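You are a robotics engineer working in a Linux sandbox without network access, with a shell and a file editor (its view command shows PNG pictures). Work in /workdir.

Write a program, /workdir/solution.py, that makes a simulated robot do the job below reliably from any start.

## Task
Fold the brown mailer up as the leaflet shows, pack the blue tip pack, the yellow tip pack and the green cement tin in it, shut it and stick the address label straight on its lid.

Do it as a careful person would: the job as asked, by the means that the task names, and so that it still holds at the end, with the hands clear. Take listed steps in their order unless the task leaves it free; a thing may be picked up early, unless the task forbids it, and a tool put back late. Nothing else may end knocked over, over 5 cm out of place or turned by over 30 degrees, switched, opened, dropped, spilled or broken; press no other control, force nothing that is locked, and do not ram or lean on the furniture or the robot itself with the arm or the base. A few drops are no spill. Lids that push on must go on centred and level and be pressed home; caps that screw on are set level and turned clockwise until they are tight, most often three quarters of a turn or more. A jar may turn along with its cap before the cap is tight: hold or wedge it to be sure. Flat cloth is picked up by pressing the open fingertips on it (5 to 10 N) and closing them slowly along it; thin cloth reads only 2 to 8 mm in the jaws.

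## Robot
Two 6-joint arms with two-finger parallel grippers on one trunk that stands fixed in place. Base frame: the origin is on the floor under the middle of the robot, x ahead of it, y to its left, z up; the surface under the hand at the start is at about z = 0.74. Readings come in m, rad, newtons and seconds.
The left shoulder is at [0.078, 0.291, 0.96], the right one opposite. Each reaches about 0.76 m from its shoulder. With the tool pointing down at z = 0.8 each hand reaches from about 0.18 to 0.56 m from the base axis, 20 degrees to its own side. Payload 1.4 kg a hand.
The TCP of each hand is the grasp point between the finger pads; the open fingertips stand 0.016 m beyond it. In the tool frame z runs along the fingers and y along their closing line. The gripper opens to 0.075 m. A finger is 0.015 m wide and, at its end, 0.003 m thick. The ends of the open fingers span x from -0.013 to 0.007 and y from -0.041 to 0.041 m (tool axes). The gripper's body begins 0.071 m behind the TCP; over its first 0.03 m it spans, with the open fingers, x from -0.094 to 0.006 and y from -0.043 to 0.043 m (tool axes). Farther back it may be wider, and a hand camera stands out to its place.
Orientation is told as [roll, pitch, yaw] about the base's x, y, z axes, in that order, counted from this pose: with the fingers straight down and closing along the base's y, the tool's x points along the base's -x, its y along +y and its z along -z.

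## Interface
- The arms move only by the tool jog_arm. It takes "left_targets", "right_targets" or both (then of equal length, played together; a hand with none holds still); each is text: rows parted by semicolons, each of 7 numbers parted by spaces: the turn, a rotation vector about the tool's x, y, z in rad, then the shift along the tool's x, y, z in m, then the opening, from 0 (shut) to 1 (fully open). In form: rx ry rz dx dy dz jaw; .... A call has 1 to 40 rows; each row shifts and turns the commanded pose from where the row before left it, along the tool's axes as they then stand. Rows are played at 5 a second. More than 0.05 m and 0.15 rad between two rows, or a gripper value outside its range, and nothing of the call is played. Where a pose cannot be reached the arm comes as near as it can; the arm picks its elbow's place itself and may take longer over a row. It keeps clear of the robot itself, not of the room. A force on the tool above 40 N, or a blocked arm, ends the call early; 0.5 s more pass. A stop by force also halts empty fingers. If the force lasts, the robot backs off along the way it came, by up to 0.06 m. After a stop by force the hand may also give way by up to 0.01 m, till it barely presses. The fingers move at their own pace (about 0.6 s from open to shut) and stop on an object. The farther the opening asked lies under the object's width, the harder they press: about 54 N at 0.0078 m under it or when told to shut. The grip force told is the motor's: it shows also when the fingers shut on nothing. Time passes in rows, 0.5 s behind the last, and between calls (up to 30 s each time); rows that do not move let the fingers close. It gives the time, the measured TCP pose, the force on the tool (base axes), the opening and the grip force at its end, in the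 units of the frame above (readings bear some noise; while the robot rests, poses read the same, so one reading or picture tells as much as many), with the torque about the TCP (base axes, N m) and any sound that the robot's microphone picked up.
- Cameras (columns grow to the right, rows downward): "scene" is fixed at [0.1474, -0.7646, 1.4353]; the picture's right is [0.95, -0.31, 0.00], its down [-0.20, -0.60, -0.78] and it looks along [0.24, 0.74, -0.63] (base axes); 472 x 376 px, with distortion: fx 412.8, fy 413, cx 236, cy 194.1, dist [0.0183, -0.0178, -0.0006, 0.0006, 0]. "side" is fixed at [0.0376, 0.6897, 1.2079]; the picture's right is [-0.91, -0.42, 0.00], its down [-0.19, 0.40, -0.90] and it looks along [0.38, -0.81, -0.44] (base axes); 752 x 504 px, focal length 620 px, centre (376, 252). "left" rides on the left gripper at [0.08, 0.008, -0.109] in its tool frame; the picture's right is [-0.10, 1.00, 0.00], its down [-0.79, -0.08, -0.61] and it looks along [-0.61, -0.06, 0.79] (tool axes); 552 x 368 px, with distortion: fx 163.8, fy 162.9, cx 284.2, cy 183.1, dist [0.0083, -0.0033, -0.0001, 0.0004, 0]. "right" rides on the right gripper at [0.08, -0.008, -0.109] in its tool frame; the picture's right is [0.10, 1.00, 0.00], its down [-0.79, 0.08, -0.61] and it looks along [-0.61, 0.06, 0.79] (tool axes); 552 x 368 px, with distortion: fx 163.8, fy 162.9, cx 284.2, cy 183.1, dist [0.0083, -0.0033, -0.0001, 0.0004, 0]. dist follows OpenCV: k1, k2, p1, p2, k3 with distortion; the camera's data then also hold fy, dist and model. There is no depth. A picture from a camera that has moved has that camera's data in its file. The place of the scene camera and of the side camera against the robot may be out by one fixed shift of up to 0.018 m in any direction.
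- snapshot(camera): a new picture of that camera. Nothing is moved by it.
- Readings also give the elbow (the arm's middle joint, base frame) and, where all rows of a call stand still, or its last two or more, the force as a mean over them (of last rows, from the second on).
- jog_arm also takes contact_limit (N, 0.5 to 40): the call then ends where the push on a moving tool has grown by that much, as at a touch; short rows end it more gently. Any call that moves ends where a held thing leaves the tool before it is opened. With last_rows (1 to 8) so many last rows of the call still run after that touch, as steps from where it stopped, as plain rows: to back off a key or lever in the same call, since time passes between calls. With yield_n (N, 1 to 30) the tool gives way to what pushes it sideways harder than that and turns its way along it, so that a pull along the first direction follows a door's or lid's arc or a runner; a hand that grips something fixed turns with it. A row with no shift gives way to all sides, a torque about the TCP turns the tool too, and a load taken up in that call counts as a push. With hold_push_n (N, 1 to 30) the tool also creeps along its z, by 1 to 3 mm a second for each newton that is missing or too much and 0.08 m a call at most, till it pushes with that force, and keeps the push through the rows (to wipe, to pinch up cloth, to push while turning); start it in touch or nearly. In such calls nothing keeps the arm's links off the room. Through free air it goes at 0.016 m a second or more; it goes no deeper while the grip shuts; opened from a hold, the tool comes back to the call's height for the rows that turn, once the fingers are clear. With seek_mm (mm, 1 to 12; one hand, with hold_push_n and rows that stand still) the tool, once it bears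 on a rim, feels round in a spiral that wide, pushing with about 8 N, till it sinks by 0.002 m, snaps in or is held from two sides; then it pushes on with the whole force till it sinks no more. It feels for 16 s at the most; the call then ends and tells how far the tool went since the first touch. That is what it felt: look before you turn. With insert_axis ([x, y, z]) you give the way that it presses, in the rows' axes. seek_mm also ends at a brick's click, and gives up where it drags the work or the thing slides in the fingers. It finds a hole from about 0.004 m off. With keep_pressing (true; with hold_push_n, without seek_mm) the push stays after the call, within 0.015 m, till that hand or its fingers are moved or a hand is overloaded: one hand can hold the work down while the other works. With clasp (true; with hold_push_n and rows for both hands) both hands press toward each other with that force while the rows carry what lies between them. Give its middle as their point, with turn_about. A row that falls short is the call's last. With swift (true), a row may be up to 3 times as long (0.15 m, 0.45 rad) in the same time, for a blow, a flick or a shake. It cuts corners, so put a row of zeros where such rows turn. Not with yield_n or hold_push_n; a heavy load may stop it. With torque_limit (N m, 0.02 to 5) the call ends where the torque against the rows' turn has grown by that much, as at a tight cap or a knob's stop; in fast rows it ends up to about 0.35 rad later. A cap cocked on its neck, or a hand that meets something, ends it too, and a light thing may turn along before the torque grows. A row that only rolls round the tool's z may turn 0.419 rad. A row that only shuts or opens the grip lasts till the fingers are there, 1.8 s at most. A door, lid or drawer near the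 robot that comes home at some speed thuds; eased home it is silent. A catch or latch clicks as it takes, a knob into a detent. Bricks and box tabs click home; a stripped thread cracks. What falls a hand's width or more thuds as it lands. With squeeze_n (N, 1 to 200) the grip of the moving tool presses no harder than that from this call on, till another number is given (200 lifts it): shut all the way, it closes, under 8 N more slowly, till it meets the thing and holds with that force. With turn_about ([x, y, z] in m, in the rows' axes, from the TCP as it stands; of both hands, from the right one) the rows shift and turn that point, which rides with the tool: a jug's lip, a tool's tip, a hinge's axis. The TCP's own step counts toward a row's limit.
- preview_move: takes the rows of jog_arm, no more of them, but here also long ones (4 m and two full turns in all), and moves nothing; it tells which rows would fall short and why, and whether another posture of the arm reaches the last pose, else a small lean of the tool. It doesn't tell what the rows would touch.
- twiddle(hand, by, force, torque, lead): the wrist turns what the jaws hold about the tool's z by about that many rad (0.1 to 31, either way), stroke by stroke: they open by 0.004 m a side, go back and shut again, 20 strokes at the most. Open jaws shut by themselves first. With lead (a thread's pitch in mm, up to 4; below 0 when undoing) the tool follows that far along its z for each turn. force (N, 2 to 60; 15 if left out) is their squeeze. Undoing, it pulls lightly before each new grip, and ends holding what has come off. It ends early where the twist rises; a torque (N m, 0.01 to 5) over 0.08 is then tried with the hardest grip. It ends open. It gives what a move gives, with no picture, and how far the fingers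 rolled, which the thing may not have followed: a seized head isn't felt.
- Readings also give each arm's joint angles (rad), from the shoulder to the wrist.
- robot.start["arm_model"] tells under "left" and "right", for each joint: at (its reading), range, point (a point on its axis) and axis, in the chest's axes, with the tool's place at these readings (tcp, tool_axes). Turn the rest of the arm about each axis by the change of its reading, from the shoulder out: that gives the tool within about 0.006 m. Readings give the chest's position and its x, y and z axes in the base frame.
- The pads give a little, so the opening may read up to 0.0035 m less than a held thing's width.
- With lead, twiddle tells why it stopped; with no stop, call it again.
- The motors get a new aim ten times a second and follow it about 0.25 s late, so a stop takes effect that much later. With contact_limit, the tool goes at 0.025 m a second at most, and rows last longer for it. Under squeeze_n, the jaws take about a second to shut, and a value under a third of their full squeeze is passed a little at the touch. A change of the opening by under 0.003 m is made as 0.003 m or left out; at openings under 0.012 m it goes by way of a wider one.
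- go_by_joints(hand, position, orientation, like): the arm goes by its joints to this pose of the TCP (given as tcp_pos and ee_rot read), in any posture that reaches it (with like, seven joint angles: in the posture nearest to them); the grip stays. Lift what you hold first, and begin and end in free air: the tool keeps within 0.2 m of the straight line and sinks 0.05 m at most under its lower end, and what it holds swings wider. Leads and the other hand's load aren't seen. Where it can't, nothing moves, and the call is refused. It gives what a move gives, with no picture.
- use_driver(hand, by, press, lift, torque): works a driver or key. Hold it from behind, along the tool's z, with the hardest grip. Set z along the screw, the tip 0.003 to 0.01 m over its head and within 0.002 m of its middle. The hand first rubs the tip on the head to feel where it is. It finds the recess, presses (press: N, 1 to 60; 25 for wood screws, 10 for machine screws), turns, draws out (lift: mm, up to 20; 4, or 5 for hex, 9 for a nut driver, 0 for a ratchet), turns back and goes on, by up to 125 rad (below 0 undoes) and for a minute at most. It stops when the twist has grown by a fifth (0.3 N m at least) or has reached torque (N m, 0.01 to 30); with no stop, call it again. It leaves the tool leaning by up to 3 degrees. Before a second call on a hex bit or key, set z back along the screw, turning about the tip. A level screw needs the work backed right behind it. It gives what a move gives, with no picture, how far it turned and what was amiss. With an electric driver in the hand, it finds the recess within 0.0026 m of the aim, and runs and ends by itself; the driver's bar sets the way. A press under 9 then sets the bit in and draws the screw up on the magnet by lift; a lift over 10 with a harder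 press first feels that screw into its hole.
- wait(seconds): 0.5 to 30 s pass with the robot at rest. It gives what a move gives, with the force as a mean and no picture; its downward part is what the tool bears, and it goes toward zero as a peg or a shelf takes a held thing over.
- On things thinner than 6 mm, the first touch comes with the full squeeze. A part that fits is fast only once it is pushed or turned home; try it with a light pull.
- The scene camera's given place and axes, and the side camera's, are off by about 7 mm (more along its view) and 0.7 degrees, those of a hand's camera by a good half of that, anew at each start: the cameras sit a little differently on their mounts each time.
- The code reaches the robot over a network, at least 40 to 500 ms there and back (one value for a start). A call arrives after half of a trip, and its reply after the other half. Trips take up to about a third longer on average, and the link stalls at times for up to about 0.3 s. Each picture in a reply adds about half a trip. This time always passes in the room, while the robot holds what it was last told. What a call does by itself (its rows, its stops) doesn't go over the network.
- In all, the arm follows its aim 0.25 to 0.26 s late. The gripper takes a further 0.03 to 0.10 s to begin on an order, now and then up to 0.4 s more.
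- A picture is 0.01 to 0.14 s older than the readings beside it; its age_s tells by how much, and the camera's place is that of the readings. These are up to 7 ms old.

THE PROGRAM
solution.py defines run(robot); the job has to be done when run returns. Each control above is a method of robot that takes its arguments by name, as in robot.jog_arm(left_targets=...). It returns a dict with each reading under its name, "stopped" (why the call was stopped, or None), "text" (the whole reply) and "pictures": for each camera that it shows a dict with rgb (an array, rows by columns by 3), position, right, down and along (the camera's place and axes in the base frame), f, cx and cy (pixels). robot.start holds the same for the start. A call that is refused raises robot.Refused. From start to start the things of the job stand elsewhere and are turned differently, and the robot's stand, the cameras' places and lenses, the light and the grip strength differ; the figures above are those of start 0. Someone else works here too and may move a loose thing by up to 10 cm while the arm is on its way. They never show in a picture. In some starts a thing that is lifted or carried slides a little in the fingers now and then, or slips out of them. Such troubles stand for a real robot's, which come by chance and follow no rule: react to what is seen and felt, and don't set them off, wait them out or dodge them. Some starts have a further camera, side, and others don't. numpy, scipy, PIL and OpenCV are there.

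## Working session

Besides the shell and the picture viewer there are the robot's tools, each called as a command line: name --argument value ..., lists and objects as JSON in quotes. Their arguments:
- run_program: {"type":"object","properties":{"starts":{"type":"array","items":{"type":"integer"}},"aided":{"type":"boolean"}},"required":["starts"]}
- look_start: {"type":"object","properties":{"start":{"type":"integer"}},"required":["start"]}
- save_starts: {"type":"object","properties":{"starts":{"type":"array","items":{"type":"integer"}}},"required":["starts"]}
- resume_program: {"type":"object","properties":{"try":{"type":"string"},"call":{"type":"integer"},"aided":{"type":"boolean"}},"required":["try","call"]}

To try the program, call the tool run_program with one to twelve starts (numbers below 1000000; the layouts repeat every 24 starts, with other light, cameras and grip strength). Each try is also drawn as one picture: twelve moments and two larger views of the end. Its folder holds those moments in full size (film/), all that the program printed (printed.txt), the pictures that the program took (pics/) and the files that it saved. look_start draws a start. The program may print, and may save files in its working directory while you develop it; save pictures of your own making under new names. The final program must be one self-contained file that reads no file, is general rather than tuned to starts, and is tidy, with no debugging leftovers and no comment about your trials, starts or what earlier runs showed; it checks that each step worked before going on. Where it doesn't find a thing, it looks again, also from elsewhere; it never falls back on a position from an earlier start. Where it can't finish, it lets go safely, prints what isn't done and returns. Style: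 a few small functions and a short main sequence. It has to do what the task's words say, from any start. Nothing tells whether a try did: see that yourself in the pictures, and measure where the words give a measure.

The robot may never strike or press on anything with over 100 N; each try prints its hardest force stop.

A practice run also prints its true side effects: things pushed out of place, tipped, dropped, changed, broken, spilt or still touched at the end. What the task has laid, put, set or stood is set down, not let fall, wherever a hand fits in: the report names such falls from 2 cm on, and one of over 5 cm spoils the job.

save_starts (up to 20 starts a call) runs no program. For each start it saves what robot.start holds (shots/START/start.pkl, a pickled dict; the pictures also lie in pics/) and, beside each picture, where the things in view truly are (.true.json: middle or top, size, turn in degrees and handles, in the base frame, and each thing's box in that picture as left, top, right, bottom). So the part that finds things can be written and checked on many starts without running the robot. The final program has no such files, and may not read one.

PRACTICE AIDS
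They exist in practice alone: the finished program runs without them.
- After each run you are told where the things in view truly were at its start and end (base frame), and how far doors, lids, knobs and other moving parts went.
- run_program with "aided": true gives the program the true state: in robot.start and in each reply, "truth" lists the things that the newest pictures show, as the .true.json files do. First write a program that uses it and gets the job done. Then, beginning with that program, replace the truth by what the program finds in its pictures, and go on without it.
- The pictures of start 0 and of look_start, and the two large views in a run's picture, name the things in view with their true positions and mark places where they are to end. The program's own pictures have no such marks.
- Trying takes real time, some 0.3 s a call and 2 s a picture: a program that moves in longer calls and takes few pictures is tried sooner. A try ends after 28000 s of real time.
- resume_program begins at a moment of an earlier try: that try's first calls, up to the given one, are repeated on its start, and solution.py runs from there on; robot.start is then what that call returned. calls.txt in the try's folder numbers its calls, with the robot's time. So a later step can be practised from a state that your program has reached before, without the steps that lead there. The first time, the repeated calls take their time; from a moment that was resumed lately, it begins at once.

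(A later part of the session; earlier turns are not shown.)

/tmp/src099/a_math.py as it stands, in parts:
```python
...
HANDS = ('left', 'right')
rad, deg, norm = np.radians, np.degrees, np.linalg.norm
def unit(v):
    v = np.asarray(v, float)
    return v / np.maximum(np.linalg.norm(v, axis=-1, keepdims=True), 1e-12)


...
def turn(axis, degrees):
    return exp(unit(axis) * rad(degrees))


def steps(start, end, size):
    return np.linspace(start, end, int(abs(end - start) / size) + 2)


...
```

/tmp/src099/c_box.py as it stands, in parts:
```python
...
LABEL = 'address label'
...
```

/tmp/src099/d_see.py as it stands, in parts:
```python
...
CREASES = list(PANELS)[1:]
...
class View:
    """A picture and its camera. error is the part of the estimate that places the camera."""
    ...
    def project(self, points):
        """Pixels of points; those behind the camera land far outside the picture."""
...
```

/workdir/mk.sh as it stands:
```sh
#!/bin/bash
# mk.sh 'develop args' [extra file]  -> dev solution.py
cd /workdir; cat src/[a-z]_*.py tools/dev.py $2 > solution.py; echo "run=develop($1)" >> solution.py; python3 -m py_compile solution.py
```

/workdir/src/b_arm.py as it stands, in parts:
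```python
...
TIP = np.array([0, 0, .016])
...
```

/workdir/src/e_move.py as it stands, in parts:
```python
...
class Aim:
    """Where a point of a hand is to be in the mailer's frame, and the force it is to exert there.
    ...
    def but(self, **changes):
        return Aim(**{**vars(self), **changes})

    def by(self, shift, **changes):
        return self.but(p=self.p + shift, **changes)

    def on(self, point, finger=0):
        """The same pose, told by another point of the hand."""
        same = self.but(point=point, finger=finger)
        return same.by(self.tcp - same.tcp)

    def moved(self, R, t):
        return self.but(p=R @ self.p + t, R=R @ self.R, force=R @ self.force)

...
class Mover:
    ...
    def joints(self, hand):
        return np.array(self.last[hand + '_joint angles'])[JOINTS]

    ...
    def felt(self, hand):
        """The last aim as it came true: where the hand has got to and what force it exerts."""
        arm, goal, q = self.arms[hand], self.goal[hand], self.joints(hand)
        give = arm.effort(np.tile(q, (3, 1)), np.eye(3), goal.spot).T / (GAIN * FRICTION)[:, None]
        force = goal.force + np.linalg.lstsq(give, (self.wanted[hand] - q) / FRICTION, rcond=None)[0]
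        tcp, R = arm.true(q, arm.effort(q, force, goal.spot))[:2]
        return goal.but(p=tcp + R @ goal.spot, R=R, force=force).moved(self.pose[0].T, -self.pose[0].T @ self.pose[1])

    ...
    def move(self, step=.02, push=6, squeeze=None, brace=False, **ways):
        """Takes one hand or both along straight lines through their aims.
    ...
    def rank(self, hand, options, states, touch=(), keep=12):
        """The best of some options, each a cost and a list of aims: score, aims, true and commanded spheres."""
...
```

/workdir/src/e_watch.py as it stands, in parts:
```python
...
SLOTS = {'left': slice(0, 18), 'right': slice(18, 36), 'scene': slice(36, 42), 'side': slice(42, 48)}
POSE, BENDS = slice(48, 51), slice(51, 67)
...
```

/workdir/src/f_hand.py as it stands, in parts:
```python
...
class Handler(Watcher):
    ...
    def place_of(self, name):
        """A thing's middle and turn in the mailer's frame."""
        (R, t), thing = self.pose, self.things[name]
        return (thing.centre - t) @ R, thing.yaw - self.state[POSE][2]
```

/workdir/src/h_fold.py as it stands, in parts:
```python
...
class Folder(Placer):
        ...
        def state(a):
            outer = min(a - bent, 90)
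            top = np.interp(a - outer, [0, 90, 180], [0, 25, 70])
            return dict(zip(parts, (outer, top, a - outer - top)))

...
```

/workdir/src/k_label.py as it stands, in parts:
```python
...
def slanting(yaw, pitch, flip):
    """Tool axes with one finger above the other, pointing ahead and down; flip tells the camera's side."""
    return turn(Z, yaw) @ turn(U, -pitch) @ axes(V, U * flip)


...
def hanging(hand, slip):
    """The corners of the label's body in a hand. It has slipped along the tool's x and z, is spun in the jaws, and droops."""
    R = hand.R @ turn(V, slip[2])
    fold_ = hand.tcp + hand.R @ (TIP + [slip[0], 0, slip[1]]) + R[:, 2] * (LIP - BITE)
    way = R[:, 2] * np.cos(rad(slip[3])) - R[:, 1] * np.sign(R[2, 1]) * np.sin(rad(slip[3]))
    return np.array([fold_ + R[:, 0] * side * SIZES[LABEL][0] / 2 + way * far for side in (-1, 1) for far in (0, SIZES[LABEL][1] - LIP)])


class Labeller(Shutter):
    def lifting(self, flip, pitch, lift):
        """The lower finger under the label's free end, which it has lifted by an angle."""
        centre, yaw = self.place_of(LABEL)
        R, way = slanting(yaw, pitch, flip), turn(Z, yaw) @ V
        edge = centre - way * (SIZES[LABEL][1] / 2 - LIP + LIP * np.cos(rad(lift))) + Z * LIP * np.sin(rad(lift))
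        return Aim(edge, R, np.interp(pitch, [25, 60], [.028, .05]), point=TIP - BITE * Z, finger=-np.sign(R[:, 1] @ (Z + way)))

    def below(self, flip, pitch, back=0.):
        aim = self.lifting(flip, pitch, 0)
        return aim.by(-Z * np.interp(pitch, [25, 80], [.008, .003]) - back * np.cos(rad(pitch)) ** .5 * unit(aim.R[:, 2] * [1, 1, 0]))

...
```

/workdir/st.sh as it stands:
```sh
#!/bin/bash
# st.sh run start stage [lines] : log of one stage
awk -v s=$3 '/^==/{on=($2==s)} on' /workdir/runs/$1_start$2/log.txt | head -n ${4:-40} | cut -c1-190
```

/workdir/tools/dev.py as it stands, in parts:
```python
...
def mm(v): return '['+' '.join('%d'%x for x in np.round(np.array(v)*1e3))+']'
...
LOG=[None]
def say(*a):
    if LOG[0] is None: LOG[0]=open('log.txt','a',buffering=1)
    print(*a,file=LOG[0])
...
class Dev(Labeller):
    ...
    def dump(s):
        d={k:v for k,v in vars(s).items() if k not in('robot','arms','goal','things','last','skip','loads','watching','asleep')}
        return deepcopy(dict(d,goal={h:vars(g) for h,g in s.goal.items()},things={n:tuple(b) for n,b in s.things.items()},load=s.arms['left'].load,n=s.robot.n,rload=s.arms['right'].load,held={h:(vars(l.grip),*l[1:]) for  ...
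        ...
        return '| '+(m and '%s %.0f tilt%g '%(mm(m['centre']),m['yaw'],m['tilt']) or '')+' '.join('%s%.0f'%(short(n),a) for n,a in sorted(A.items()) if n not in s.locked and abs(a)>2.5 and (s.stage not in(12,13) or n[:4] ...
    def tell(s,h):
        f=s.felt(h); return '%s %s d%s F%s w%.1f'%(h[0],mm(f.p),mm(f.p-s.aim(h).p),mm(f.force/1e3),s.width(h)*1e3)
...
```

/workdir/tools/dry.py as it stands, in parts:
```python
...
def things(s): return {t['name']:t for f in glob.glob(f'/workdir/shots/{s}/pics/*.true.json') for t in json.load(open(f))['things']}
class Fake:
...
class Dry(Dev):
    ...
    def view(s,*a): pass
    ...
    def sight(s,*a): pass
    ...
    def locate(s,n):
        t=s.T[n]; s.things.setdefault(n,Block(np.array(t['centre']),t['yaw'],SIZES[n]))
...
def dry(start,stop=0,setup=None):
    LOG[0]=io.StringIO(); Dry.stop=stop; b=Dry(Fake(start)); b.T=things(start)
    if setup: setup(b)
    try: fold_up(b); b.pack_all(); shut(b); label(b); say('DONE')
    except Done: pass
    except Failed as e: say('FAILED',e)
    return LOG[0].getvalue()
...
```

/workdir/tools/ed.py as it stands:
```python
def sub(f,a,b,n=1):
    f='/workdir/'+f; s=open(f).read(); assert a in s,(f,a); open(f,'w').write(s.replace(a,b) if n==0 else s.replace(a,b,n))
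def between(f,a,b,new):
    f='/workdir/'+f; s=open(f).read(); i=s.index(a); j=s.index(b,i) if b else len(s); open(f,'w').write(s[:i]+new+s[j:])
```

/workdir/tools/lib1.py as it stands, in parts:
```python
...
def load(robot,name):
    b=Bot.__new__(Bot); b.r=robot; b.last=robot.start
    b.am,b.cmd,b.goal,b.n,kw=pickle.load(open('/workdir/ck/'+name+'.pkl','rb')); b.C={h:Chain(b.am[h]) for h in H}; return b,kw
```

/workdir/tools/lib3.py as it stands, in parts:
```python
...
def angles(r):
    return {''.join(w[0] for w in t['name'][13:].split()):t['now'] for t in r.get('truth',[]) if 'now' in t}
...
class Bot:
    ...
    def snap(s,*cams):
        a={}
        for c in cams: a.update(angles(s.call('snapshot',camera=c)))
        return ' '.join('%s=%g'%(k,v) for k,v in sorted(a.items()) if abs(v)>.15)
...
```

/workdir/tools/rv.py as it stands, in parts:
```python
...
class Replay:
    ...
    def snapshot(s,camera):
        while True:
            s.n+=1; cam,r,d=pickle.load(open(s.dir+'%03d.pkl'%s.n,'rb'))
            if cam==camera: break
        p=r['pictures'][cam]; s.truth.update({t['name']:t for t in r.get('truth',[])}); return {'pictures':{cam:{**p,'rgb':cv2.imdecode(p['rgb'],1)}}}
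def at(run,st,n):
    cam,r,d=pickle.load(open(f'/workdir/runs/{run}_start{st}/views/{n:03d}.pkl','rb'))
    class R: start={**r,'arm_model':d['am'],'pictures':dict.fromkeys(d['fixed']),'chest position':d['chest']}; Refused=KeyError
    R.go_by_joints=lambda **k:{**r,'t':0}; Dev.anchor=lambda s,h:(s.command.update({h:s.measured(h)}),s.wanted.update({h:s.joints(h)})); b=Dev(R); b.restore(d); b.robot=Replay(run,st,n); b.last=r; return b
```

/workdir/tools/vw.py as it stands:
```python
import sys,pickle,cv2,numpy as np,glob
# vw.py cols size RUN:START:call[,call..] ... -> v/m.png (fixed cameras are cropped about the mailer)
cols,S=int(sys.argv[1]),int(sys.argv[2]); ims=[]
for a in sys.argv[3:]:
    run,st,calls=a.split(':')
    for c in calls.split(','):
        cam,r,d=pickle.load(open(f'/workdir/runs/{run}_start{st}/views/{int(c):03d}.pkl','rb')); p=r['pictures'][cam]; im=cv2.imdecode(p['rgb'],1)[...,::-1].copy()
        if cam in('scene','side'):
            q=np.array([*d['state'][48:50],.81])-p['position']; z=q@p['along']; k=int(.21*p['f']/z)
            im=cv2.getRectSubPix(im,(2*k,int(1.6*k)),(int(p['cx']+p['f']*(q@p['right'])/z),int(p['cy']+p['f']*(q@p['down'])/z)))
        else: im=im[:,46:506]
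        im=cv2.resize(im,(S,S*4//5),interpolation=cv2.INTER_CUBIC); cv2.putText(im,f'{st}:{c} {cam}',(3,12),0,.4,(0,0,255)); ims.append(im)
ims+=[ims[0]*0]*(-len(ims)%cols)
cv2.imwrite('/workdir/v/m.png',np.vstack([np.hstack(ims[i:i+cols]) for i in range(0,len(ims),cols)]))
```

View /workdir/v/m.png

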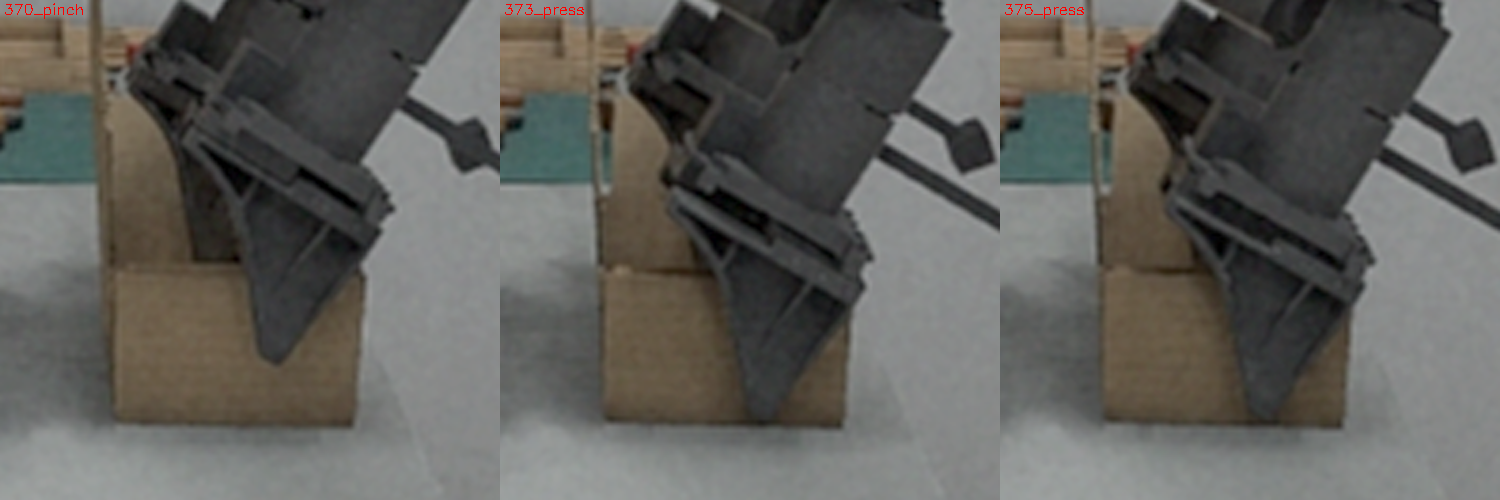

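```bash
cd /workdir && grep -n "^class \|^def \|^[A-Z_, ]* = " src/d_see.py src/c_box.py | cut -c1-190; sed -n '/    def strength/,/    def finger_shift/p' src/d_see.py | head -60; sed -n '/^def matched/,$p' src/d_see.py; sed -n '/^class Block/,$p' src/c_box.py
```

```text
src/d_see.py:3:CREASES = list(PANELS)[1:]
src/d_see.py:4:FINGER_RIM = np.array([(.005, .0584, -.041), (.005, .0539, -.031), (.005, .0494, -.021), (.005, .0454, -.011), (.005, .0436, 0),
src/d_see.py:9:def flap(name):
src/d_see.py:14:def rim_samples():
src/d_see.py:29:RIM_PANEL, RIM_POINT, RIM_NORMAL, RIM_CUT = rim_samples()
src/d_see.py:30:MOVED_BY = np.array([[name in flap(hinge) for hinge in CREASES] for name in PANELS])
src/d_see.py:33:class Solid:
src/d_see.py:58:def balanced(rgb):
src/d_see.py:66:def sample(image, pixels):
src/d_see.py:71:class View:
src/d_see.py:138:        R = solid.turns[RIM_PANEL]
src/d_see.py:216:def robust_fit(J, gaps, weights, scale, information, pull):
src/d_see.py:225:def climb(score, start, strides, rounds):
src/d_see.py:237:def matched(name, views, corners, guess, scales, width):
src/c_box.py:3:TABLE, CARD, LID = .74, .003, .076
src/c_box.py:4:ITEMS = BLUE, YELLOW, TIN = 'blue tip pack', 'yellow tip pack', 'green cement tin'
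src/c_box.py:5:LABEL = 'address label'
src/c_box.py:6:SIZES = {BLUE: (.085, .05, .018), YELLOW: (.085, .05, .018), TIN: (.056, .056, .017), LABEL: (.076, .114, 0)}
src/c_box.py:7:FEEDER = .12, .118, .075
src/c_box.py:8:SIDES = {'left': -1, 'right': 1}
src/c_box.py:11:def mirrored(half):
src/c_box.py:15:def blank():
src/c_box.py:36:class Panel:
src/c_box.py:53:PANELS = blank()
src/c_box.py:56:def fold(angles):
src/c_box.py:61:        T = turn(panel.axis, angles.get(name, 0))
src/c_box.py:66:def crease(name, angles, angle=None):
src/c_box.py:73:class Block(namedtuple('Block', 'centre yaw size')):
src/c_box.py:91:def feeder_under(label):
src/c_box.py:95:def card_gaps(centres, radii, angles):
    def strength(self, name):
        """How much each pixel looks like the rim of a thing."""
        r, g, b = np.moveaxis(self.rgb / (3 * self.grey[..., None] + 30), -1, 0)
        if name == LABEL:
            return np.log(self.rgb[..., 2] + 10) * self.open
        hue = {'blue': b - (r + g) / 2 - .03, 'yellow': np.minimum(2 * g - r - b, r - b) - .025, 'green': g - np.maximum(r, b) - .02}
        return np.clip(hue[name.split()[0]] / .12, 0, 1) * self.open

    def contrast(self, image, corners, width):
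        """How much stronger an image is just inside the outline of a convex body than just outside it."""
        pixels = self.project(corners)
        if pixels.min() < -2000:
            return 0
        hull = cv2.convexHull(pixels.astype(np.float32))[:, 0]
        sides = np.roll(hull, -1, 0) - hull
        along = hull + sides * np.linspace(.05, .95, 12)[:, None, None]
        normals = unit(sides[:, ::-1] * [1, -1]) * max(width * self.f / norm(corners[0] - self.position), .8)
        return np.nansum((sample(image, along - normals) - sample(image, along + normals)) * norm(sides, axis=1))

    def finger_shift(self):
def matched(name, views, corners, guess, scales, width):
    """The parameters near a guess with which a thing's corners(parameters) suit the pictures best, and how well."""
    images = [view.strength(name) for view in views]
    return climb(lambda p: sum(view.contrast(image, corners(p), width) for view, image in zip(views, images)),
                 guess, np.array(scales) * width, 4)


class Block(namedtuple('Block', 'centre yaw size')):
    """An upright box, or a tin if it is as wide as it is long."""

    def gaps(self, points):
        """How far points are outside it."""
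        local, half = abs((points - self.centre) @ turn(Z, self.yaw)), np.array(self.size) / 2
        if half[0] == half[1]:
            local[..., 0], local[..., 1] = norm(local[..., :2], axis=-1), 0
        return norm(np.maximum(local - half, 0), axis=-1) + np.minimum((local - half).max(-1), 0)

    def corners(self):
        ring = [turn(Z, a) @ U for a in range(0, 360, 20)] if self.size[0] == self.size[1] else [U + V, V - U, -U - V, U - V]
        return np.array([p + z * Z for p in ring for z in (-1, 1)]) * self.size / 2 @ turn(Z, self.yaw).T + self.centre

    def moved(self, x, y, yaw):
        return self._replace(centre=np.array([x, y, self.centre[2]]), yaw=yaw)


def feeder_under(label):
    return Block(label.centre + turn(Z, label.yaw) @ V * .026 - Z * FEEDER[2] / 2, label.yaw, FEEDER)


def card_gaps(centres, radii, angles):
    """Distance of spheres, given in the mailer's frame, from each panel that stands off the table."""
    gaps = {}
    for name, (R, t) in fold(angles).items():
        panel, p = PANELS[name], (centres - t) @ R
        if (panel.outline @ R[2] + t[2]).max() > 3 * CARD:
            gaps[name] = np.hypot(np.maximum(panel.beside(p), 0), p[..., 2] - CARD / 2) - radii - CARD / 2
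    return gaps
```

```bash
cd /workdir && sed -n 560,582p runs/118_start52/calls.txt | cut -c1-60 | tr '\n' ';'; ls runs/118_start52/views | awk '$1>"560"&&$1<"582"' | tr '\n' ' '; python3 tools/vw.py 3 460 118:48:815,816 118:52:565,568,577,579; sed -n '/^def balanced/,/    def rim/p' src/d_see.py
```

```text
560 1145.3 s snapshot;561 1149.7 s jog_arm;562 1154.8 s jog_arm;563 1155.2 s snapshot;564 1156.0 s snapshot;565 1156.7 s snapshot;566 1161.8 s jog_arm;567 1162.3 s snapshot;568 1163.3 s snapshot;569 1166.2 s jog_arm;570 1169.6 s jog_arm;571 1171.9 s jog_arm;572 1175.3 s jog_arm;573 1175.9 s snapshot;574 1176.6 s snapshot;575 1177.4 s snapshot;576 1182.8 s jog_arm;577 1183.3 s snapshot;578 1188.1 s jog_arm;579 1188.6 s snapshot;580 1189.5 s snapshot;581 1190.2 s snapshot;582 1193.4 s jog_arm;560.pkl 563.pkl 564.pkl 565.pkl 567.pkl 568.pkl 573.pkl 574.pkl 575.pkl 577.pkl 579.pkl 580.pkl 581.pkl def balanced(rgb):
    """The picture with its grey things made neutral."""
    rgb = rgb.astype(np.float32)
    few = rgb[::4, ::4].reshape(-1, 3) + 1
    share = few / few.mean(1, keepdims=True)
    return rgb / np.median(share[(np.ptp(share, axis=1) < .24) & (few.max(1) < 245)], 0).astype(np.float32)


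def sample(image, pixels):
    """Bilinear values at pixels [rows, columns, 2]; nan outside the picture."""
    return cv2.remap(image, pixels.astype(np.float32), None, cv2.INTER_LINEAR, borderValue=(np.nan,) * 4)


class View:
    """A picture and its camera. error is the part of the estimate that places the camera."""

    def __init__(self, name, picture, error, arm=None, q=None, effort=0):
        self.name, self.error, self.arm, self.q, self.effort = name, error, arm, q, effort
        self.given = np.array(picture['position']), exp(log(np.c_[picture['right'], picture['down'], picture['along']]))
        self.lens = np.array([[picture['f'], 0, picture['cx']], [0, picture.get('fy', picture['f']), picture['cy']], [0, 0, 1]])
        self.dist, self.f = np.array(picture.get('dist', np.zeros(5)), float), picture['f']
        self.rgb = balanced(picture['rgb'])
        self.grey = self.rgb.mean(2)
        self.red = self.rgb[..., 0] - self.rgb[..., 2]
        self.brown = cv2.GaussianBlur(self.red / (3 * self.grey + 1), (0, 0), .7)
        self.wobble = np.repeat([.0006, .0025], 3) * (1 + 3 * np.any(effort) if arm else .3)
        self.jitter = np.zeros(6)
        self.locate()

    def locate(self):
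        """Places the camera by the present estimate."""
        position, R = self.given
        if self.arm:
            (read, T0), (tcp, T) = self.arm.chain(self.q)[:2], self.arm.true(self.q, self.effort)[:2]
            position, R = tcp + T @ ((position - read) @ T0 + self.error[12:15]), T @ exp(self.error[15:]) @ T0.T @ R
        else:
            position, R = position + self.error[:3], exp(self.error[3:]) @ R
        self.position, self.R = position + self.jitter[:3], exp(self.jitter[3:]) @ R

    def sensitivity(self):
        """The camera's shift and turn for a change in each of its errors."""
        columns, position, R = [], self.position, self.R
        for change in np.eye(len(self.error)) * 1e-5:
            self.error += change
            self.locate()
            self.error -= change
            columns.append(np.r_[self.position - position, log(self.R @ R.T)] / 1e-5)
        self.locate()
        return np.array(columns).T

    def project(self, points):
        """Pixels of points; those behind the camera land far outside the picture."""
        seen = (points - self.position) @ self.R
        x, y = (seen[..., k] / np.maximum(seen[..., 2], 1e-4) for k in (0, 1))
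        (k1, k2, p1, p2, k3), r = self.dist, np.minimum(x * x + y * y, 5 if self.arm else 1)
        gain = 1 + r * (k1 + r * (k2 + r * k3))
        bent = np.stack([x * gain + 2 * p1 * x * y + p2 * (r + 2 * x * x), y * gain + p1 * (r + 2 * y * y) + 2 * p2 * x * y], -1)
        return np.where(seen[..., 2:] > .02, bent * self.lens.diagonal()[:2] + self.lens[:2, 2], -1e4)

    def mask(self, centres, radii):
        """Marks what the robot's spheres hide, and sorts a grid of rays into card and not card."""
        step = round(self.grey.shape[1] / 140)
        pixels = np.stack(np.meshgrid(*(np.arange(0, n, step) for n in self.grey.shape[::-1])), -1)
        rays = unit(np.c_[cv2.undistortPoints(pixels.reshape(-1, 1, 2).astype(float), self.lens, self.dist)[:, 0],
                          np.ones(pixels.size // 2)])
        seen = (centres - self.position) @ self.R
        far = norm(seen, axis=1)
        cone = np.sqrt(np.maximum(1 - ((radii + .003) / far) ** 2, 0)) + (far < radii + .02)
        hidden = (rays @ unit(seen).T > cone).any(1).reshape(pixels.shape[:2]).astype(np.float32)
        hidden = cv2.warpAffine(hidden, np.eye(2, 3) * step, self.grey.shape[::-1]) > .3
        self.open = np.where(hidden | ((self.grey < 42) & (self.brown < .09)), np.nan, 1).astype(np.float32)
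        votes = np.nan_to_num(np.clip((self.brown - .075) / .02, -1, 1) * self.open)[::step, ::step].ravel()
        self.rays, self.votes = rays[votes != 0], votes[votes != 0]

    def overlap(self, solid):
        """How much more card than background the picture shows where the mailer should be."""
        return self.votes[solid.depths(self.position, self.rays @ self.R.T) < np.inf].sum()

    def rim(self, solid):
```

View /workdir/v/m.png

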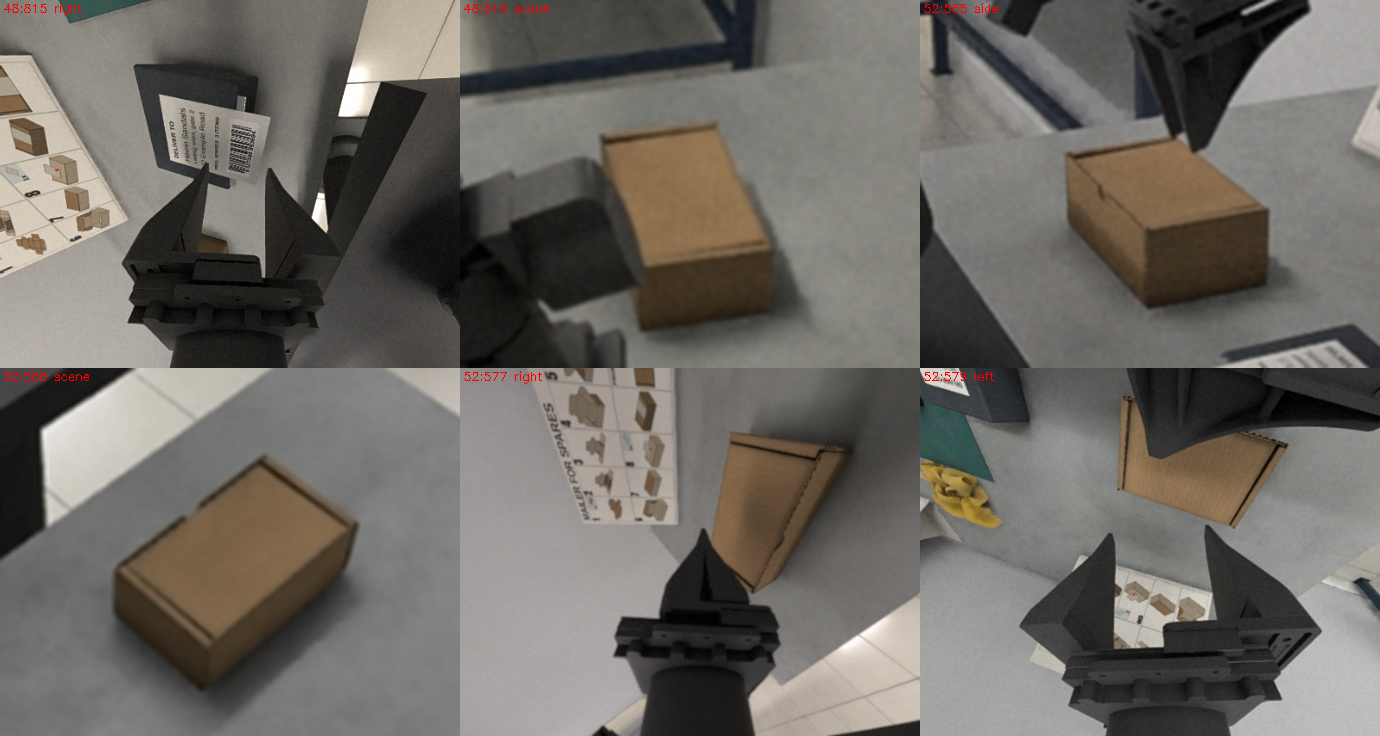

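```bash
cd /workdir && ls -t v | head -60 | tr '\n' ' '; cat tools/rv.py
```

```text
m.png a.png t.png layouts.png f017_start11.png f017_start5.png f017_start0.png f016_start20.png f016_start10.png f016_start11.png f20.png f10.png f11.png flat.png b.png scenes1.png scenes0.png 27:0 drag blank (yaw~-90, x>=.36, off table edge, mind leaflet/feeder) 1 back ears flat: friction lift + overbend 160; 2 front wall friction lift (11N) + overbend 165 (holder moves back), front ears s
import sys,pickle,glob,json,time,os,io
for f in sorted(glob.glob('/workdir/src/[a-z]_*.py'))+['/workdir/tools/dev.py']: exec(compile(open(f).read(),f,'exec'))
src=open('/workdir/tools/load.py').read(); exec(src[src.index('def draw'):])
LOG[0]=sys.stdout
class Replay:
    Refused=KeyError
    def __init__(s,run,st,n): s.dir=f'/workdir/runs/{run}_start{st}/views/'; s.n=n-1; s.truth=s.old={}
    def snapshot(s,camera):
        while True:
            s.n+=1; cam,r,d=pickle.load(open(s.dir+'%03d.pkl'%s.n,'rb'))
            if cam==camera: break
        p=r['pictures'][cam]; s.truth.update({t['name']:t for t in r.get('truth',[])}); return {'pictures':{cam:{**p,'rgb':cv2.imdecode(p['rgb'],1)}}}
def at(run,st,n):
    cam,r,d=pickle.load(open(f'/workdir/runs/{run}_start{st}/views/{n:03d}.pkl','rb'))
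    class R: start={**r,'arm_model':d['am'],'pictures':dict.fromkeys(d['fixed']),'chest position':d['chest']}; Refused=KeyError
    R.go_by_joints=lambda **k:{**r,'t':0}; Dev.anchor=lambda s,h:(s.command.update({h:s.measured(h)}),s.wanted.update({h:s.joints(h)})); b=Dev(R); b.restore(d); b.robot=Replay(run,st,n); b.last=r; return b
```

```bash
cd /workdir && cat > /tmp/lf.py <<'E'
import pickle,glob,cv2,numpy as np
best=[]
for f in glob.glob('runs/118_start*/views/*.pkl'):
    cam,r,d=pickle.load(open(f,'rb'))
    if cam not in('left','right'): continue
    p=r['pictures'][cam]; im=cv2.imdecode(p['rgb'],1).astype(int)
    w=((im.min(2)>150)&(im[...,0]-im[...,2]>6)).sum()
    best.append((p['position'][0]+w/3e5,w,f))
best.sort(reverse=True); ims=[]
for b in best[:6]:
    cam,r,d=pickle.load(open(b[2],'rb')); ims.append(cv2.imdecode(r['pictures'][cam]['rgb'],1)[...,::-1]); print(b)
cv2.imwrite('v/m.png',np.vstack([np.hstack(ims[:3]),np.hstack(ims[3:])]))
E
python3 /tmp/lf.py
```

```text
(np.float64(0.6549866666666666), np.int64(58706), 'runs/118_start48/views/740.pkl')
(np.float64(0.63659), np.int64(44697), 'runs/118_start48/views/313.pkl')
(np.float64(0.63334), np.int64(70032), 'runs/118_start48/views/028.pkl')
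(np.float64(0.62399), np.int64(41937), 'runs/118_start48/views/345.pkl')
(np.float64(0.61659), np.int64(65787), 'runs/118_start48/views/807.pkl')
(np.float64(0.6156133333333333), np.int64(53224), 'runs/118_start48/views/030.pkl')
```

View /workdir/v/m.png

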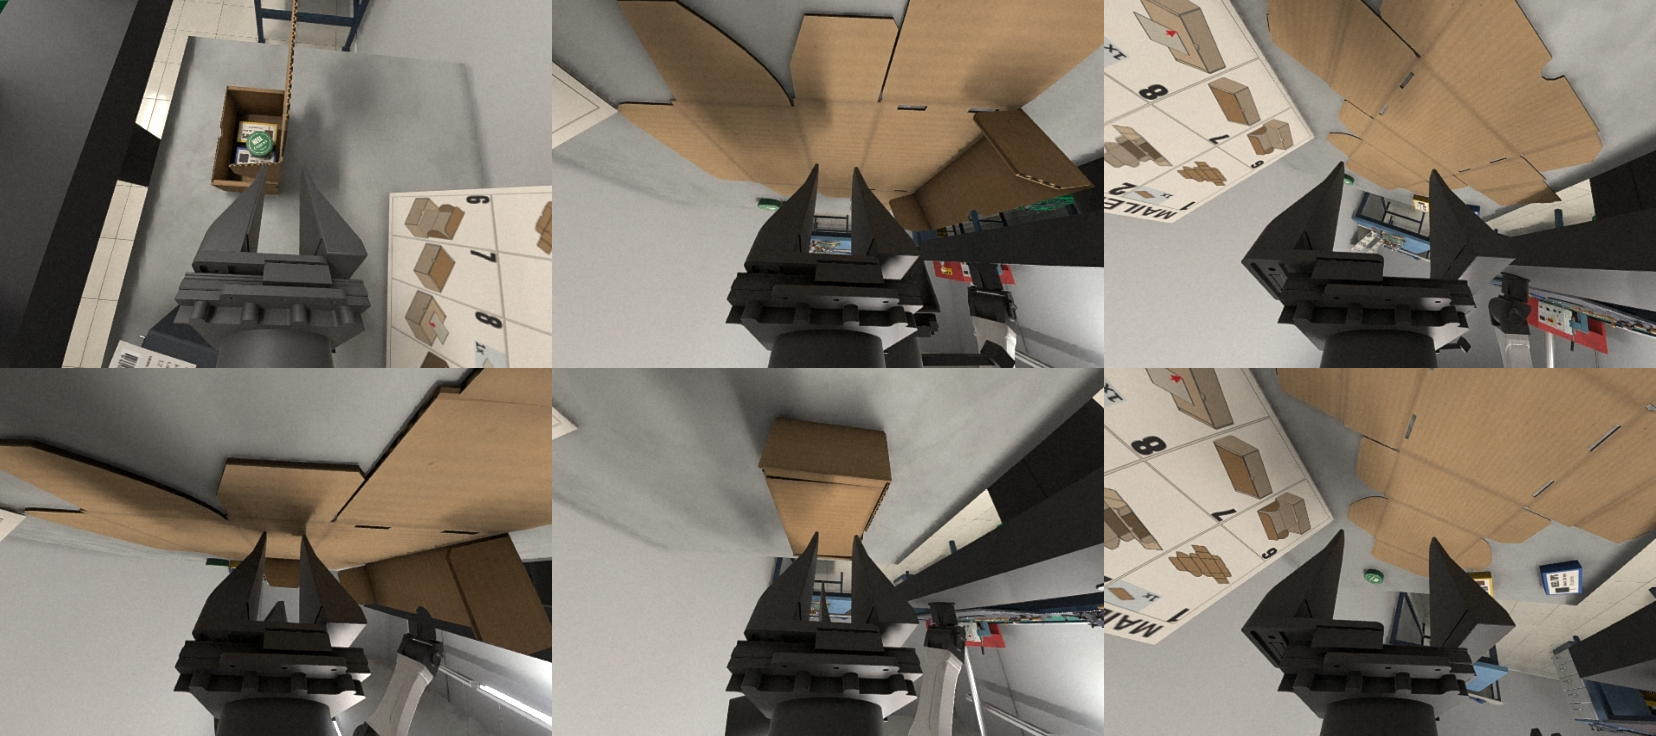

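```bash
cd /workdir && cat > /tmp/r.py <<'E'
import sys; sys.argv=['','[]','0']
exec(open('/workdir/tools/dry.py').read().split("if __name__")[0])
LOG[0]=io.StringIO()
out=[]
for st in range(24):
    b=Dry(Fake(st)); b.T=things(st); b.state[POSE]=.4,0,-90; b.locate(LABEL); b.locked=dict.fromkeys(CREASES,90.); b.angles.update(b.locked)
    c,yaw=b.place_of(LABEL); way=turn(Z,yaw)@V; side=turn(Z,yaw)@U; line=''
    for psi in (-80,-60,-40,-20,0,20,40,60,80):
        res='  -  '
        for pitch in range(0,85,5):
            best=(-1,0)
            for flip in (1,-1):
                R=slanting(yaw+psi,pitch,flip); p=c-way*.045+side*np.sin(rad(psi))*.024
                aims=[Aim(p-d*R[:,2]+Z*h,R,.03) for d,h in((.04,0),(0,0),(0,.05))]
                try: o=b.rank('right',[(0,aims)],[{}],[LABEL,'feeder'])[0]; best=max(best,(o.grade,flip))
                except Failed: pass
            if best[0]>.45: res='%3d%s '%(pitch,'+-'[best[1]<0]); break
        line+=res
    t=b.things[LABEL]; out.append((t.centre[0],'%2d %s %4d %s'%(st,mm(t.centre[:2]),t.yaw,line)))
for o in sorted(out): print(o[1])
E
OMP_NUM_THREADS=1 python3 /tmp/r.py
```

```text
21 [267 -391]  -87  30+  55+  65+  75+  75-  70-  65-  45-  40- 
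 5 [270 -394]  -78  40+  65+  65+  70+  70-  65-  55-  45-  45- 
15 [278 -305]  -68  50+  65+  65+  65-  65-  55-  45-  40-  40- 
 0 [302 -386] -101  30+  30+  40+  55+  65+  55-  55-  40-  40- 
 4 [339 -369]  -90  10-  30+  30+  55+  45-  40-  40-  40-  40- 
 1 [361 -481]  -68  30+  45+  45-  40-  30-  45-  50-  65-  70- 
16 [391 -274]  -78  30+  20+  25+  45+  45-  40-  45-  45-  40- 
 3 [447 -474]  -85  10+  15+  25+  25-  20-  30-  40-  55-  70- 
18 [474 -315]  -78  25+  10+  15+  30+  25-  40-  45-  45-  55- 
 8 [476 -367] -121  65+  40+  25+  10+  20+  30+  20-  25-  35- 
22 [494 -339]  -86  25+  15+  15+  25+  25-  30-  40-  45-  50- 
 2 [514 -360]  -84  15+  10+  15+  25+  20-  35-  45-  45-  65- 
19 [517 -430]  -83  10+  10+  20+  25+  15-  35-  45-  60-   -  
17 [535 -327]  -97  50+  15+  15+  15+  25+  20-  35-  40-  40- 
11 [540 -367]  -99  45+  15+  10+  15+  25+  15-  35-  40-  40- 
20 [540 -306]  -99  65+  20+  20+  10+  20+  20-  20+  40-  40- 
13 [545 -369] -109   -   25+  10+  10+  20+  20-  15-  35-  35- 
 6 [552 -327] -113   -   60+  15+  10-  15+  25+  15-  30-  35- 
10 [554 -278] -105   -   50+  20+  20+  15+  25+  20+  35-  35- 
12 [570 -384] -115   -    -   10+  10+  15+  20-  15-  30-  35- 
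23 [571 -348]  -58  10+  15+  20+  15-  45-  50-   -    -    -  
 9 [582 -430] -115   -    -   10+  10+  15+  20-  10-  30-  35- 
14 [598 -198]  -81   -   20+  30+  15-  20+  20+  45-  45-   -  
 7 [617 -380]  -65  10+  10+  15+  15-  20+  50-   -    -    -  
```

```bash
cd /workdir && cat > /tmp/e.py <<'E'
from ed import *
sub('tools/dev.py',"    def tell(s,h):","""    def snap(s,kind,cams=('right',),h='right',thing=LABEL):
        os.makedirs('peek',exist_ok=True); os.makedirs('views',exist_ok=True); T={}
        for c in cams:
            s.robot.n+=1; r=s.robot.r.snapshot(camera=c); p=r['pictures'][c]; T.update({t['name']:t for t in r.get('truth',[])})
            pickle.dump((c,{**s.last,**r,'pictures':{c:{**p,'rgb':cv2.imencode('.png',p['rgb'])[1]}}},s.dump()),open('views/%03d.pkl'%s.robot.n,'wb'))
            v=View(c,p,s.state[SLOTS[c]],*((s.arms[c],s.joints(c)) if c in HANDS else ())); w=s.felt(h).on(TIP).moved(*s.pose).p; x,y=v.project(w).astype(int); k=int(.085*v.f/norm(v.position-w))
            cv2.imwrite('peek/%03d_%s.png'%(s.robot.n,kind),cv2.resize(cv2.getRectSubPix(p['rgb'][...,::-1].copy(),(2*k,2*k),(int(x),int(y))),(360,360),interpolation=cv2.INTER_CUBIC))
        t=T.get(thing); say('  snap',s.robot.n,kind,s.tell(h),t and '| %s %.0f tilt%s'%(mm(t['centre']),t['yaw'],t.get('tilt')))
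    def tell(s,h):""")
E
PYTHONPATH=tools python3 /tmp/e.py; cat > /tmp/x.py <<'E'
def X(self):
    way = flip, pitch = 1,65
    self.sight('right', LABEL)
    self.move(right=[self.below(*way, .025), self.below(*way)], step=.01); self.snap('below')
    for a in steps(0, .6 * pitch, 14)[1:]:
        self.move(right=[self.lifting(*way, a)], step=.004); self.snap('lift')
    held = self.lifting(*way, .7 * pitch).but(jaw=0)
    self.move(right=[held] * 4, squeeze=20); self.snap('held')
    self.move(right=held.by(unit(held.R[:, 2] * [1, 1, 0]) * .008 + Z * .03), step=.008); self.snap('up')
E
./mk.sh "source='118',view=568,todo='X(b)'" /tmp/x.py; cat tools/pk.py
```

```text
# pk.py RUN START n,n,n [scale] [x0 y0 x1 y1] : peeks (first at or after n) -> v/m.png
import cv2,glob,sys,numpy as np
a=sys.argv; fs=sorted(glob.glob(f'/workdir/runs/{a[1]}_start{a[2]}/peek/*.png'),key=lambda f:int(f.split('/')[-1].split('_')[0]))
k=float(a[4]) if len(a)>4 else 1; x0,y0,x1,y1=map(int,a[5:9]) if len(a)>5 else (0,0,360,360); ims=[]
for n in map(int,a[3].split(',')):
    f=next(f for f in fs if int(f.split('/')[-1].split('_')[0])>=n); im=cv2.imread(f)[y0:y1,x0:x1]
    im=(255*(im/255.)**.7).astype(np.uint8); im=cv2.resize(im,None,fx=k,fy=k,interpolation=cv2.INTER_CUBIC); cv2.putText(im,f.split('/')[-1][:-4],(3,14),0,.5,(0,0,255)); ims.append(im)
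c=max(1,1500//ims[0].shape[1]); ims+=[ims[0]*0]*(-len(ims)%c if len(ims)>c else 0)
cv2.imwrite('/workdir/v/m.png',np.vstack([np.hstack(ims[i:i+c]) for i in range(0,len(ims),c)]))
```

resume_program --try "118_start52" --call 568 --aided true

```text
start 52: the program ran to its end; ended at 1182 s after 14 calls; force stops 0; side effects: none; picture: runs/119_start52/film.png
truly, at the start (base frame, m): brown mailer middle [0.399, 0.005, 0.741], turned -79.0 degrees; blue tip pack middle [0.419, 0.318, 0.749], turned -8.0 degrees; brown mailer inside top [0.403, 0.006, 0.743], turned -79.0 degrees; yellow tip pack middle [0.644, 0.246, 0.749], turned -16.0 degrees; green cement tin middle [0.537, 0.261, 0.748], turned 4.0 degrees; address label middle [0.339, -0.369, 0.815], turned -90.0 degrees; brown mailer right front ear middle [0.333, -0.131, 0.741], turned to -0.0 degrees (shut 90.0, open 0.0); brown mailer front wall middle [0.308, -0.013, 0.741], turned to -0.0 degrees (shut 90.0, open 0.0); brown mailer right outer wall middle [0.426, -0.127, 0.741], turned to -0.0 degrees (shut 90.0, open 0.0); brown mailer right wall top middle [0.434, -0.167, 0.741], turned to 0.0 degrees (shut 90.0, open 0.0); brown mailer right inner wall middle [0.442, -0.205, 0.741], turned to 0.0 degrees (shut 90.0, open 0.0); brown mailer right back ear middle [0.513, -0.095, 0.741], turned to 0.0 degrees (shut 90.0, open 0.0); brown mailer left front ear middle [0.286, 0.105, 0.741], turned to -0.0 degrees (shut 90.0, open 0.0); brown mailer back wall middle [0.491, 0.023, 0.741], turned to -0.0 degrees (shut 90.0, open 0.0); label feeder middle [0.365, -0.369, 0.777], turned -90.0 degrees; brown mailer left outer wall middle [0.373, 0.137, 0.741], turned to -0.0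 degrees (shut 90.0, open 0.0)
truly, at the end (base frame, m): brown mailer middle [0.405, 0.002, 0.741], turned -90.0 degrees; blue tip pack middle [0.406, -0.031, 0.752], turned 0.0 degrees; brown mailer inside top [0.409, 0.002, 0.743], turned -90.0 degrees; yellow tip pack middle [0.404, 0.004, 0.77], turned 0.0 degrees; green cement tin middle [0.399, 0.038, 0.751], turned 4.0 degrees; address label middle [0.339, -0.369, 0.815], turned -90.0 degrees; label feeder middle [0.365, -0.369, 0.777], turned -90.0 degrees; white dye bottle middle [0.335, -0.58, 0.782], turned -90.0 degrees; dauber brush middle [0.445, -0.58, 0.778], turned 90.0 degrees; brown mailer left wall top middle [0.405, 0.097, 0.814], turned to 91.1 degrees (shut 90.0, open 0.0); brown mailer left front ear middle [0.373, 0.097, 0.777], turned to 89.5 degrees (shut 90.0, open 0.0); brown mailer right front ear middle [0.373, -0.093, 0.777], turned to 89.5 degrees (shut 90.0, open 0.0); brown mailer right wall top middle [0.405, -0.093, 0.814], turned to 91.7 degrees (shut 90.0, open 0.0); brown mailer right outer wall middle [0.405, -0.096, 0.778], turned to 89.6 degrees (shut 90.0, open 0.0); brown mailer left outer wall middle [0.405, 0.101, 0.778], turned to 89.6 degrees (shut 90.0, open 0.0); brown mailer left lid wing middle [0.407, 0.09, 0.785], turned to 89.2 degrees (shut 90.0, open 0.0)
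truly, parts that move: brown mailer right front ear turns from 90 (shut) to 0 (open) degrees: -0 at the start, -6.6 to 156.4 on the way, 89.5 at the end; brown mailer front wall turns from 90 (shut) to 0 (open) degrees: -0 at the start, -0 to 138.2 on the way, 89.3 at the end; brown mailer right outer wall turns from 90 (shut) to 0 (open) degrees: -0 at the start, -0 to 90.4 on the way, 89.6 at the end; brown mailer right wall top turns from 90 (shut) to 0 (open) degrees: 0 at the start, -1.5 to 94.9 on the way, 91.7 at the end; brown mailer right inner wall turns from 90 (shut) to 0 (open) degrees: 0 at the start, 0 to 135.9 on the way, 87.8 at the end; brown mailer right back ear turns from 90 (shut) to 0 (open) degrees: 0 at the start, 0 to 172 on the way, 89.5 at the end; brown mailer left front ear turns from 90 (shut) to 0 (open) degrees: -0 at the start, -5.7 to 156.4 on the way, 89.5 at the end; brown mailer back wall turns from 90 (shut) to 0 (open) degrees: -0 at the start, -0 to 91.1 on the way, 91 at the end
```

```bash
cd /workdir && cut -c1-150 runs/119_start52/log.txt; python3 tools/pk.py 119 52 572,574,576,578,580,582 .68
```

```text
  found al 0.59 [345 -373] -91 err [-2 -1] -0.6
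  snap 572 below r [374 -123 69] d[2 0 -1] F[-1 -2 5] w50.2 | [339 -369 815] -90 tilt0
  snap 574 lift r [374 -122 81] d[2 0 0] F[0 -1 2] w50.2 | [340 -369 819] -90 tilt0
  snap 576 lift r [374 -120 87] d[2 0 -1] F[0 -1 2] w50.2 | [341 -369 822] -90 tilt0
  snap 578 lift r [374 -116 93] d[2 0 -1] F[-1 -1 3] w50.2 | [342 -369 826] -90 tilt0
  snap 580 held r [375 -113 97] d[3 1 1] F[0 -1 2] w14.1 | [339 -369 815] -90 tilt0
  snap 582 up r [374 -106 127] d[2 0 0] F[0 -1 1] w0.0 | [339 -369 815] -90 tilt0
STOP 582
```

View /workdir/v/m.png

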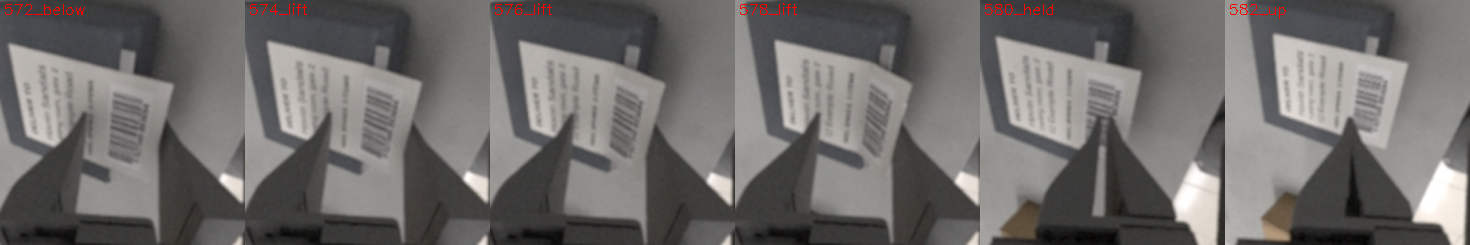

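```bash
cd /workdir && ./st.sh 118 50 20 12 | cut -c1-120; ./st.sh 118 53 20 30 | grep -v "look\|found\|travel" | cut -c1-120; cat > /tmp/v.py <<'E'
exec(open('/workdir/tools/rv.py').read())
b=at(118,50,637); vs=[b.view(c) for c in ('left','scene','side')]; hand=b.felt('right').moved(*b.pose); ims=[]
for v in vs:
    im=np.clip(v.rgb,0,255).astype(np.uint8)[...,::-1].copy(); px=v.project(hanging(hand,[0,0,0,14])); c=px.mean(0); k=int(.11*v.f/norm(v.position-hand.p))
    im[np.isnan(v.open)]=im[np.isnan(v.open)]//2+np.array([60,0,0],np.uint8)
    im=cv2.resize(cv2.getRectSubPix(im,(2*k,2*k),tuple(c)),(400,400),interpolation=cv2.INTER_CUBIC)
    cv2.polylines(im,[((px-c)*200/k+200)[[0,1,3,2]].astype(np.int32)],True,(0,0,255)); ims.append(im)
cv2.imwrite('v/m.png',np.hstack(ims))
E
python3 /tmp/v.py
```

```text
== 20 stick_label call 618 t 1046.8
  found al 0.72 [514 -363] -84 err [2 -2] 0.5
  pair 1 1 0.26 [67 90 176 50] 0.26 [67 90 176 50] [99]
  lift 1 30
  found al 0.77 [515 -360] -84 err [3 1] 0.6
  look 633 lsS q1.00 n254 [412 -5] -89.7  
  pair 3 52 0.67 [9 29 9 232] 0.26 [94 214 5 104] [16]
  look 635 r q0.90 n105 [412 -6] -89.7 err[3 -1] 0.9 
  pair 28 0 0.29 [225 209 124 148] 0.74 [93 99 17 232] [33]
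  slip [ 6.25 -4.81 -8.44 13.7 ] 134.73831
  FAILED 639 the label is not in the hand
  look 646 lrsS q0.99 n508 [412 -4] -89.6 err[2 1] 1.1 
== 20 stick_label call 715 t 1040.3
  pair 11 11 0.47 [86 3 251 52] 0.47 [86 3 251 52] [99]
  lift -1 80
  pair 4 22 0.40 [4 56 15 107] 0.81 [95 165 6 125] [27]
  pair 59 0 0.62 [223 172 122 204] 0.67 [88 128 12 182] [39]
  slip [  3.88  -6.5  -18.53  11.  ] 68.76804
  FAILED 736 the label is not in the hand
  pair 11 11 0.47 [86 4 249 52] 0.47 [86 4 249 52] [99]
  lift -1 80
  pair 4 22 0.40 [4 56 15 107] 0.81 [95 165 6 125] [27]
  pair 114 0 0.55 [181 123 87 230] 0.67 [88 128 12 181] [40]
  slip [ 2.94 -0.31 14.96 16.25] 110.5963
  FAILED 766 the label is not in the hand
  pair 11 11 0.47 [86 4 249 52] 0.47 [86 4 249 52] [99]
  lift -1 80
```

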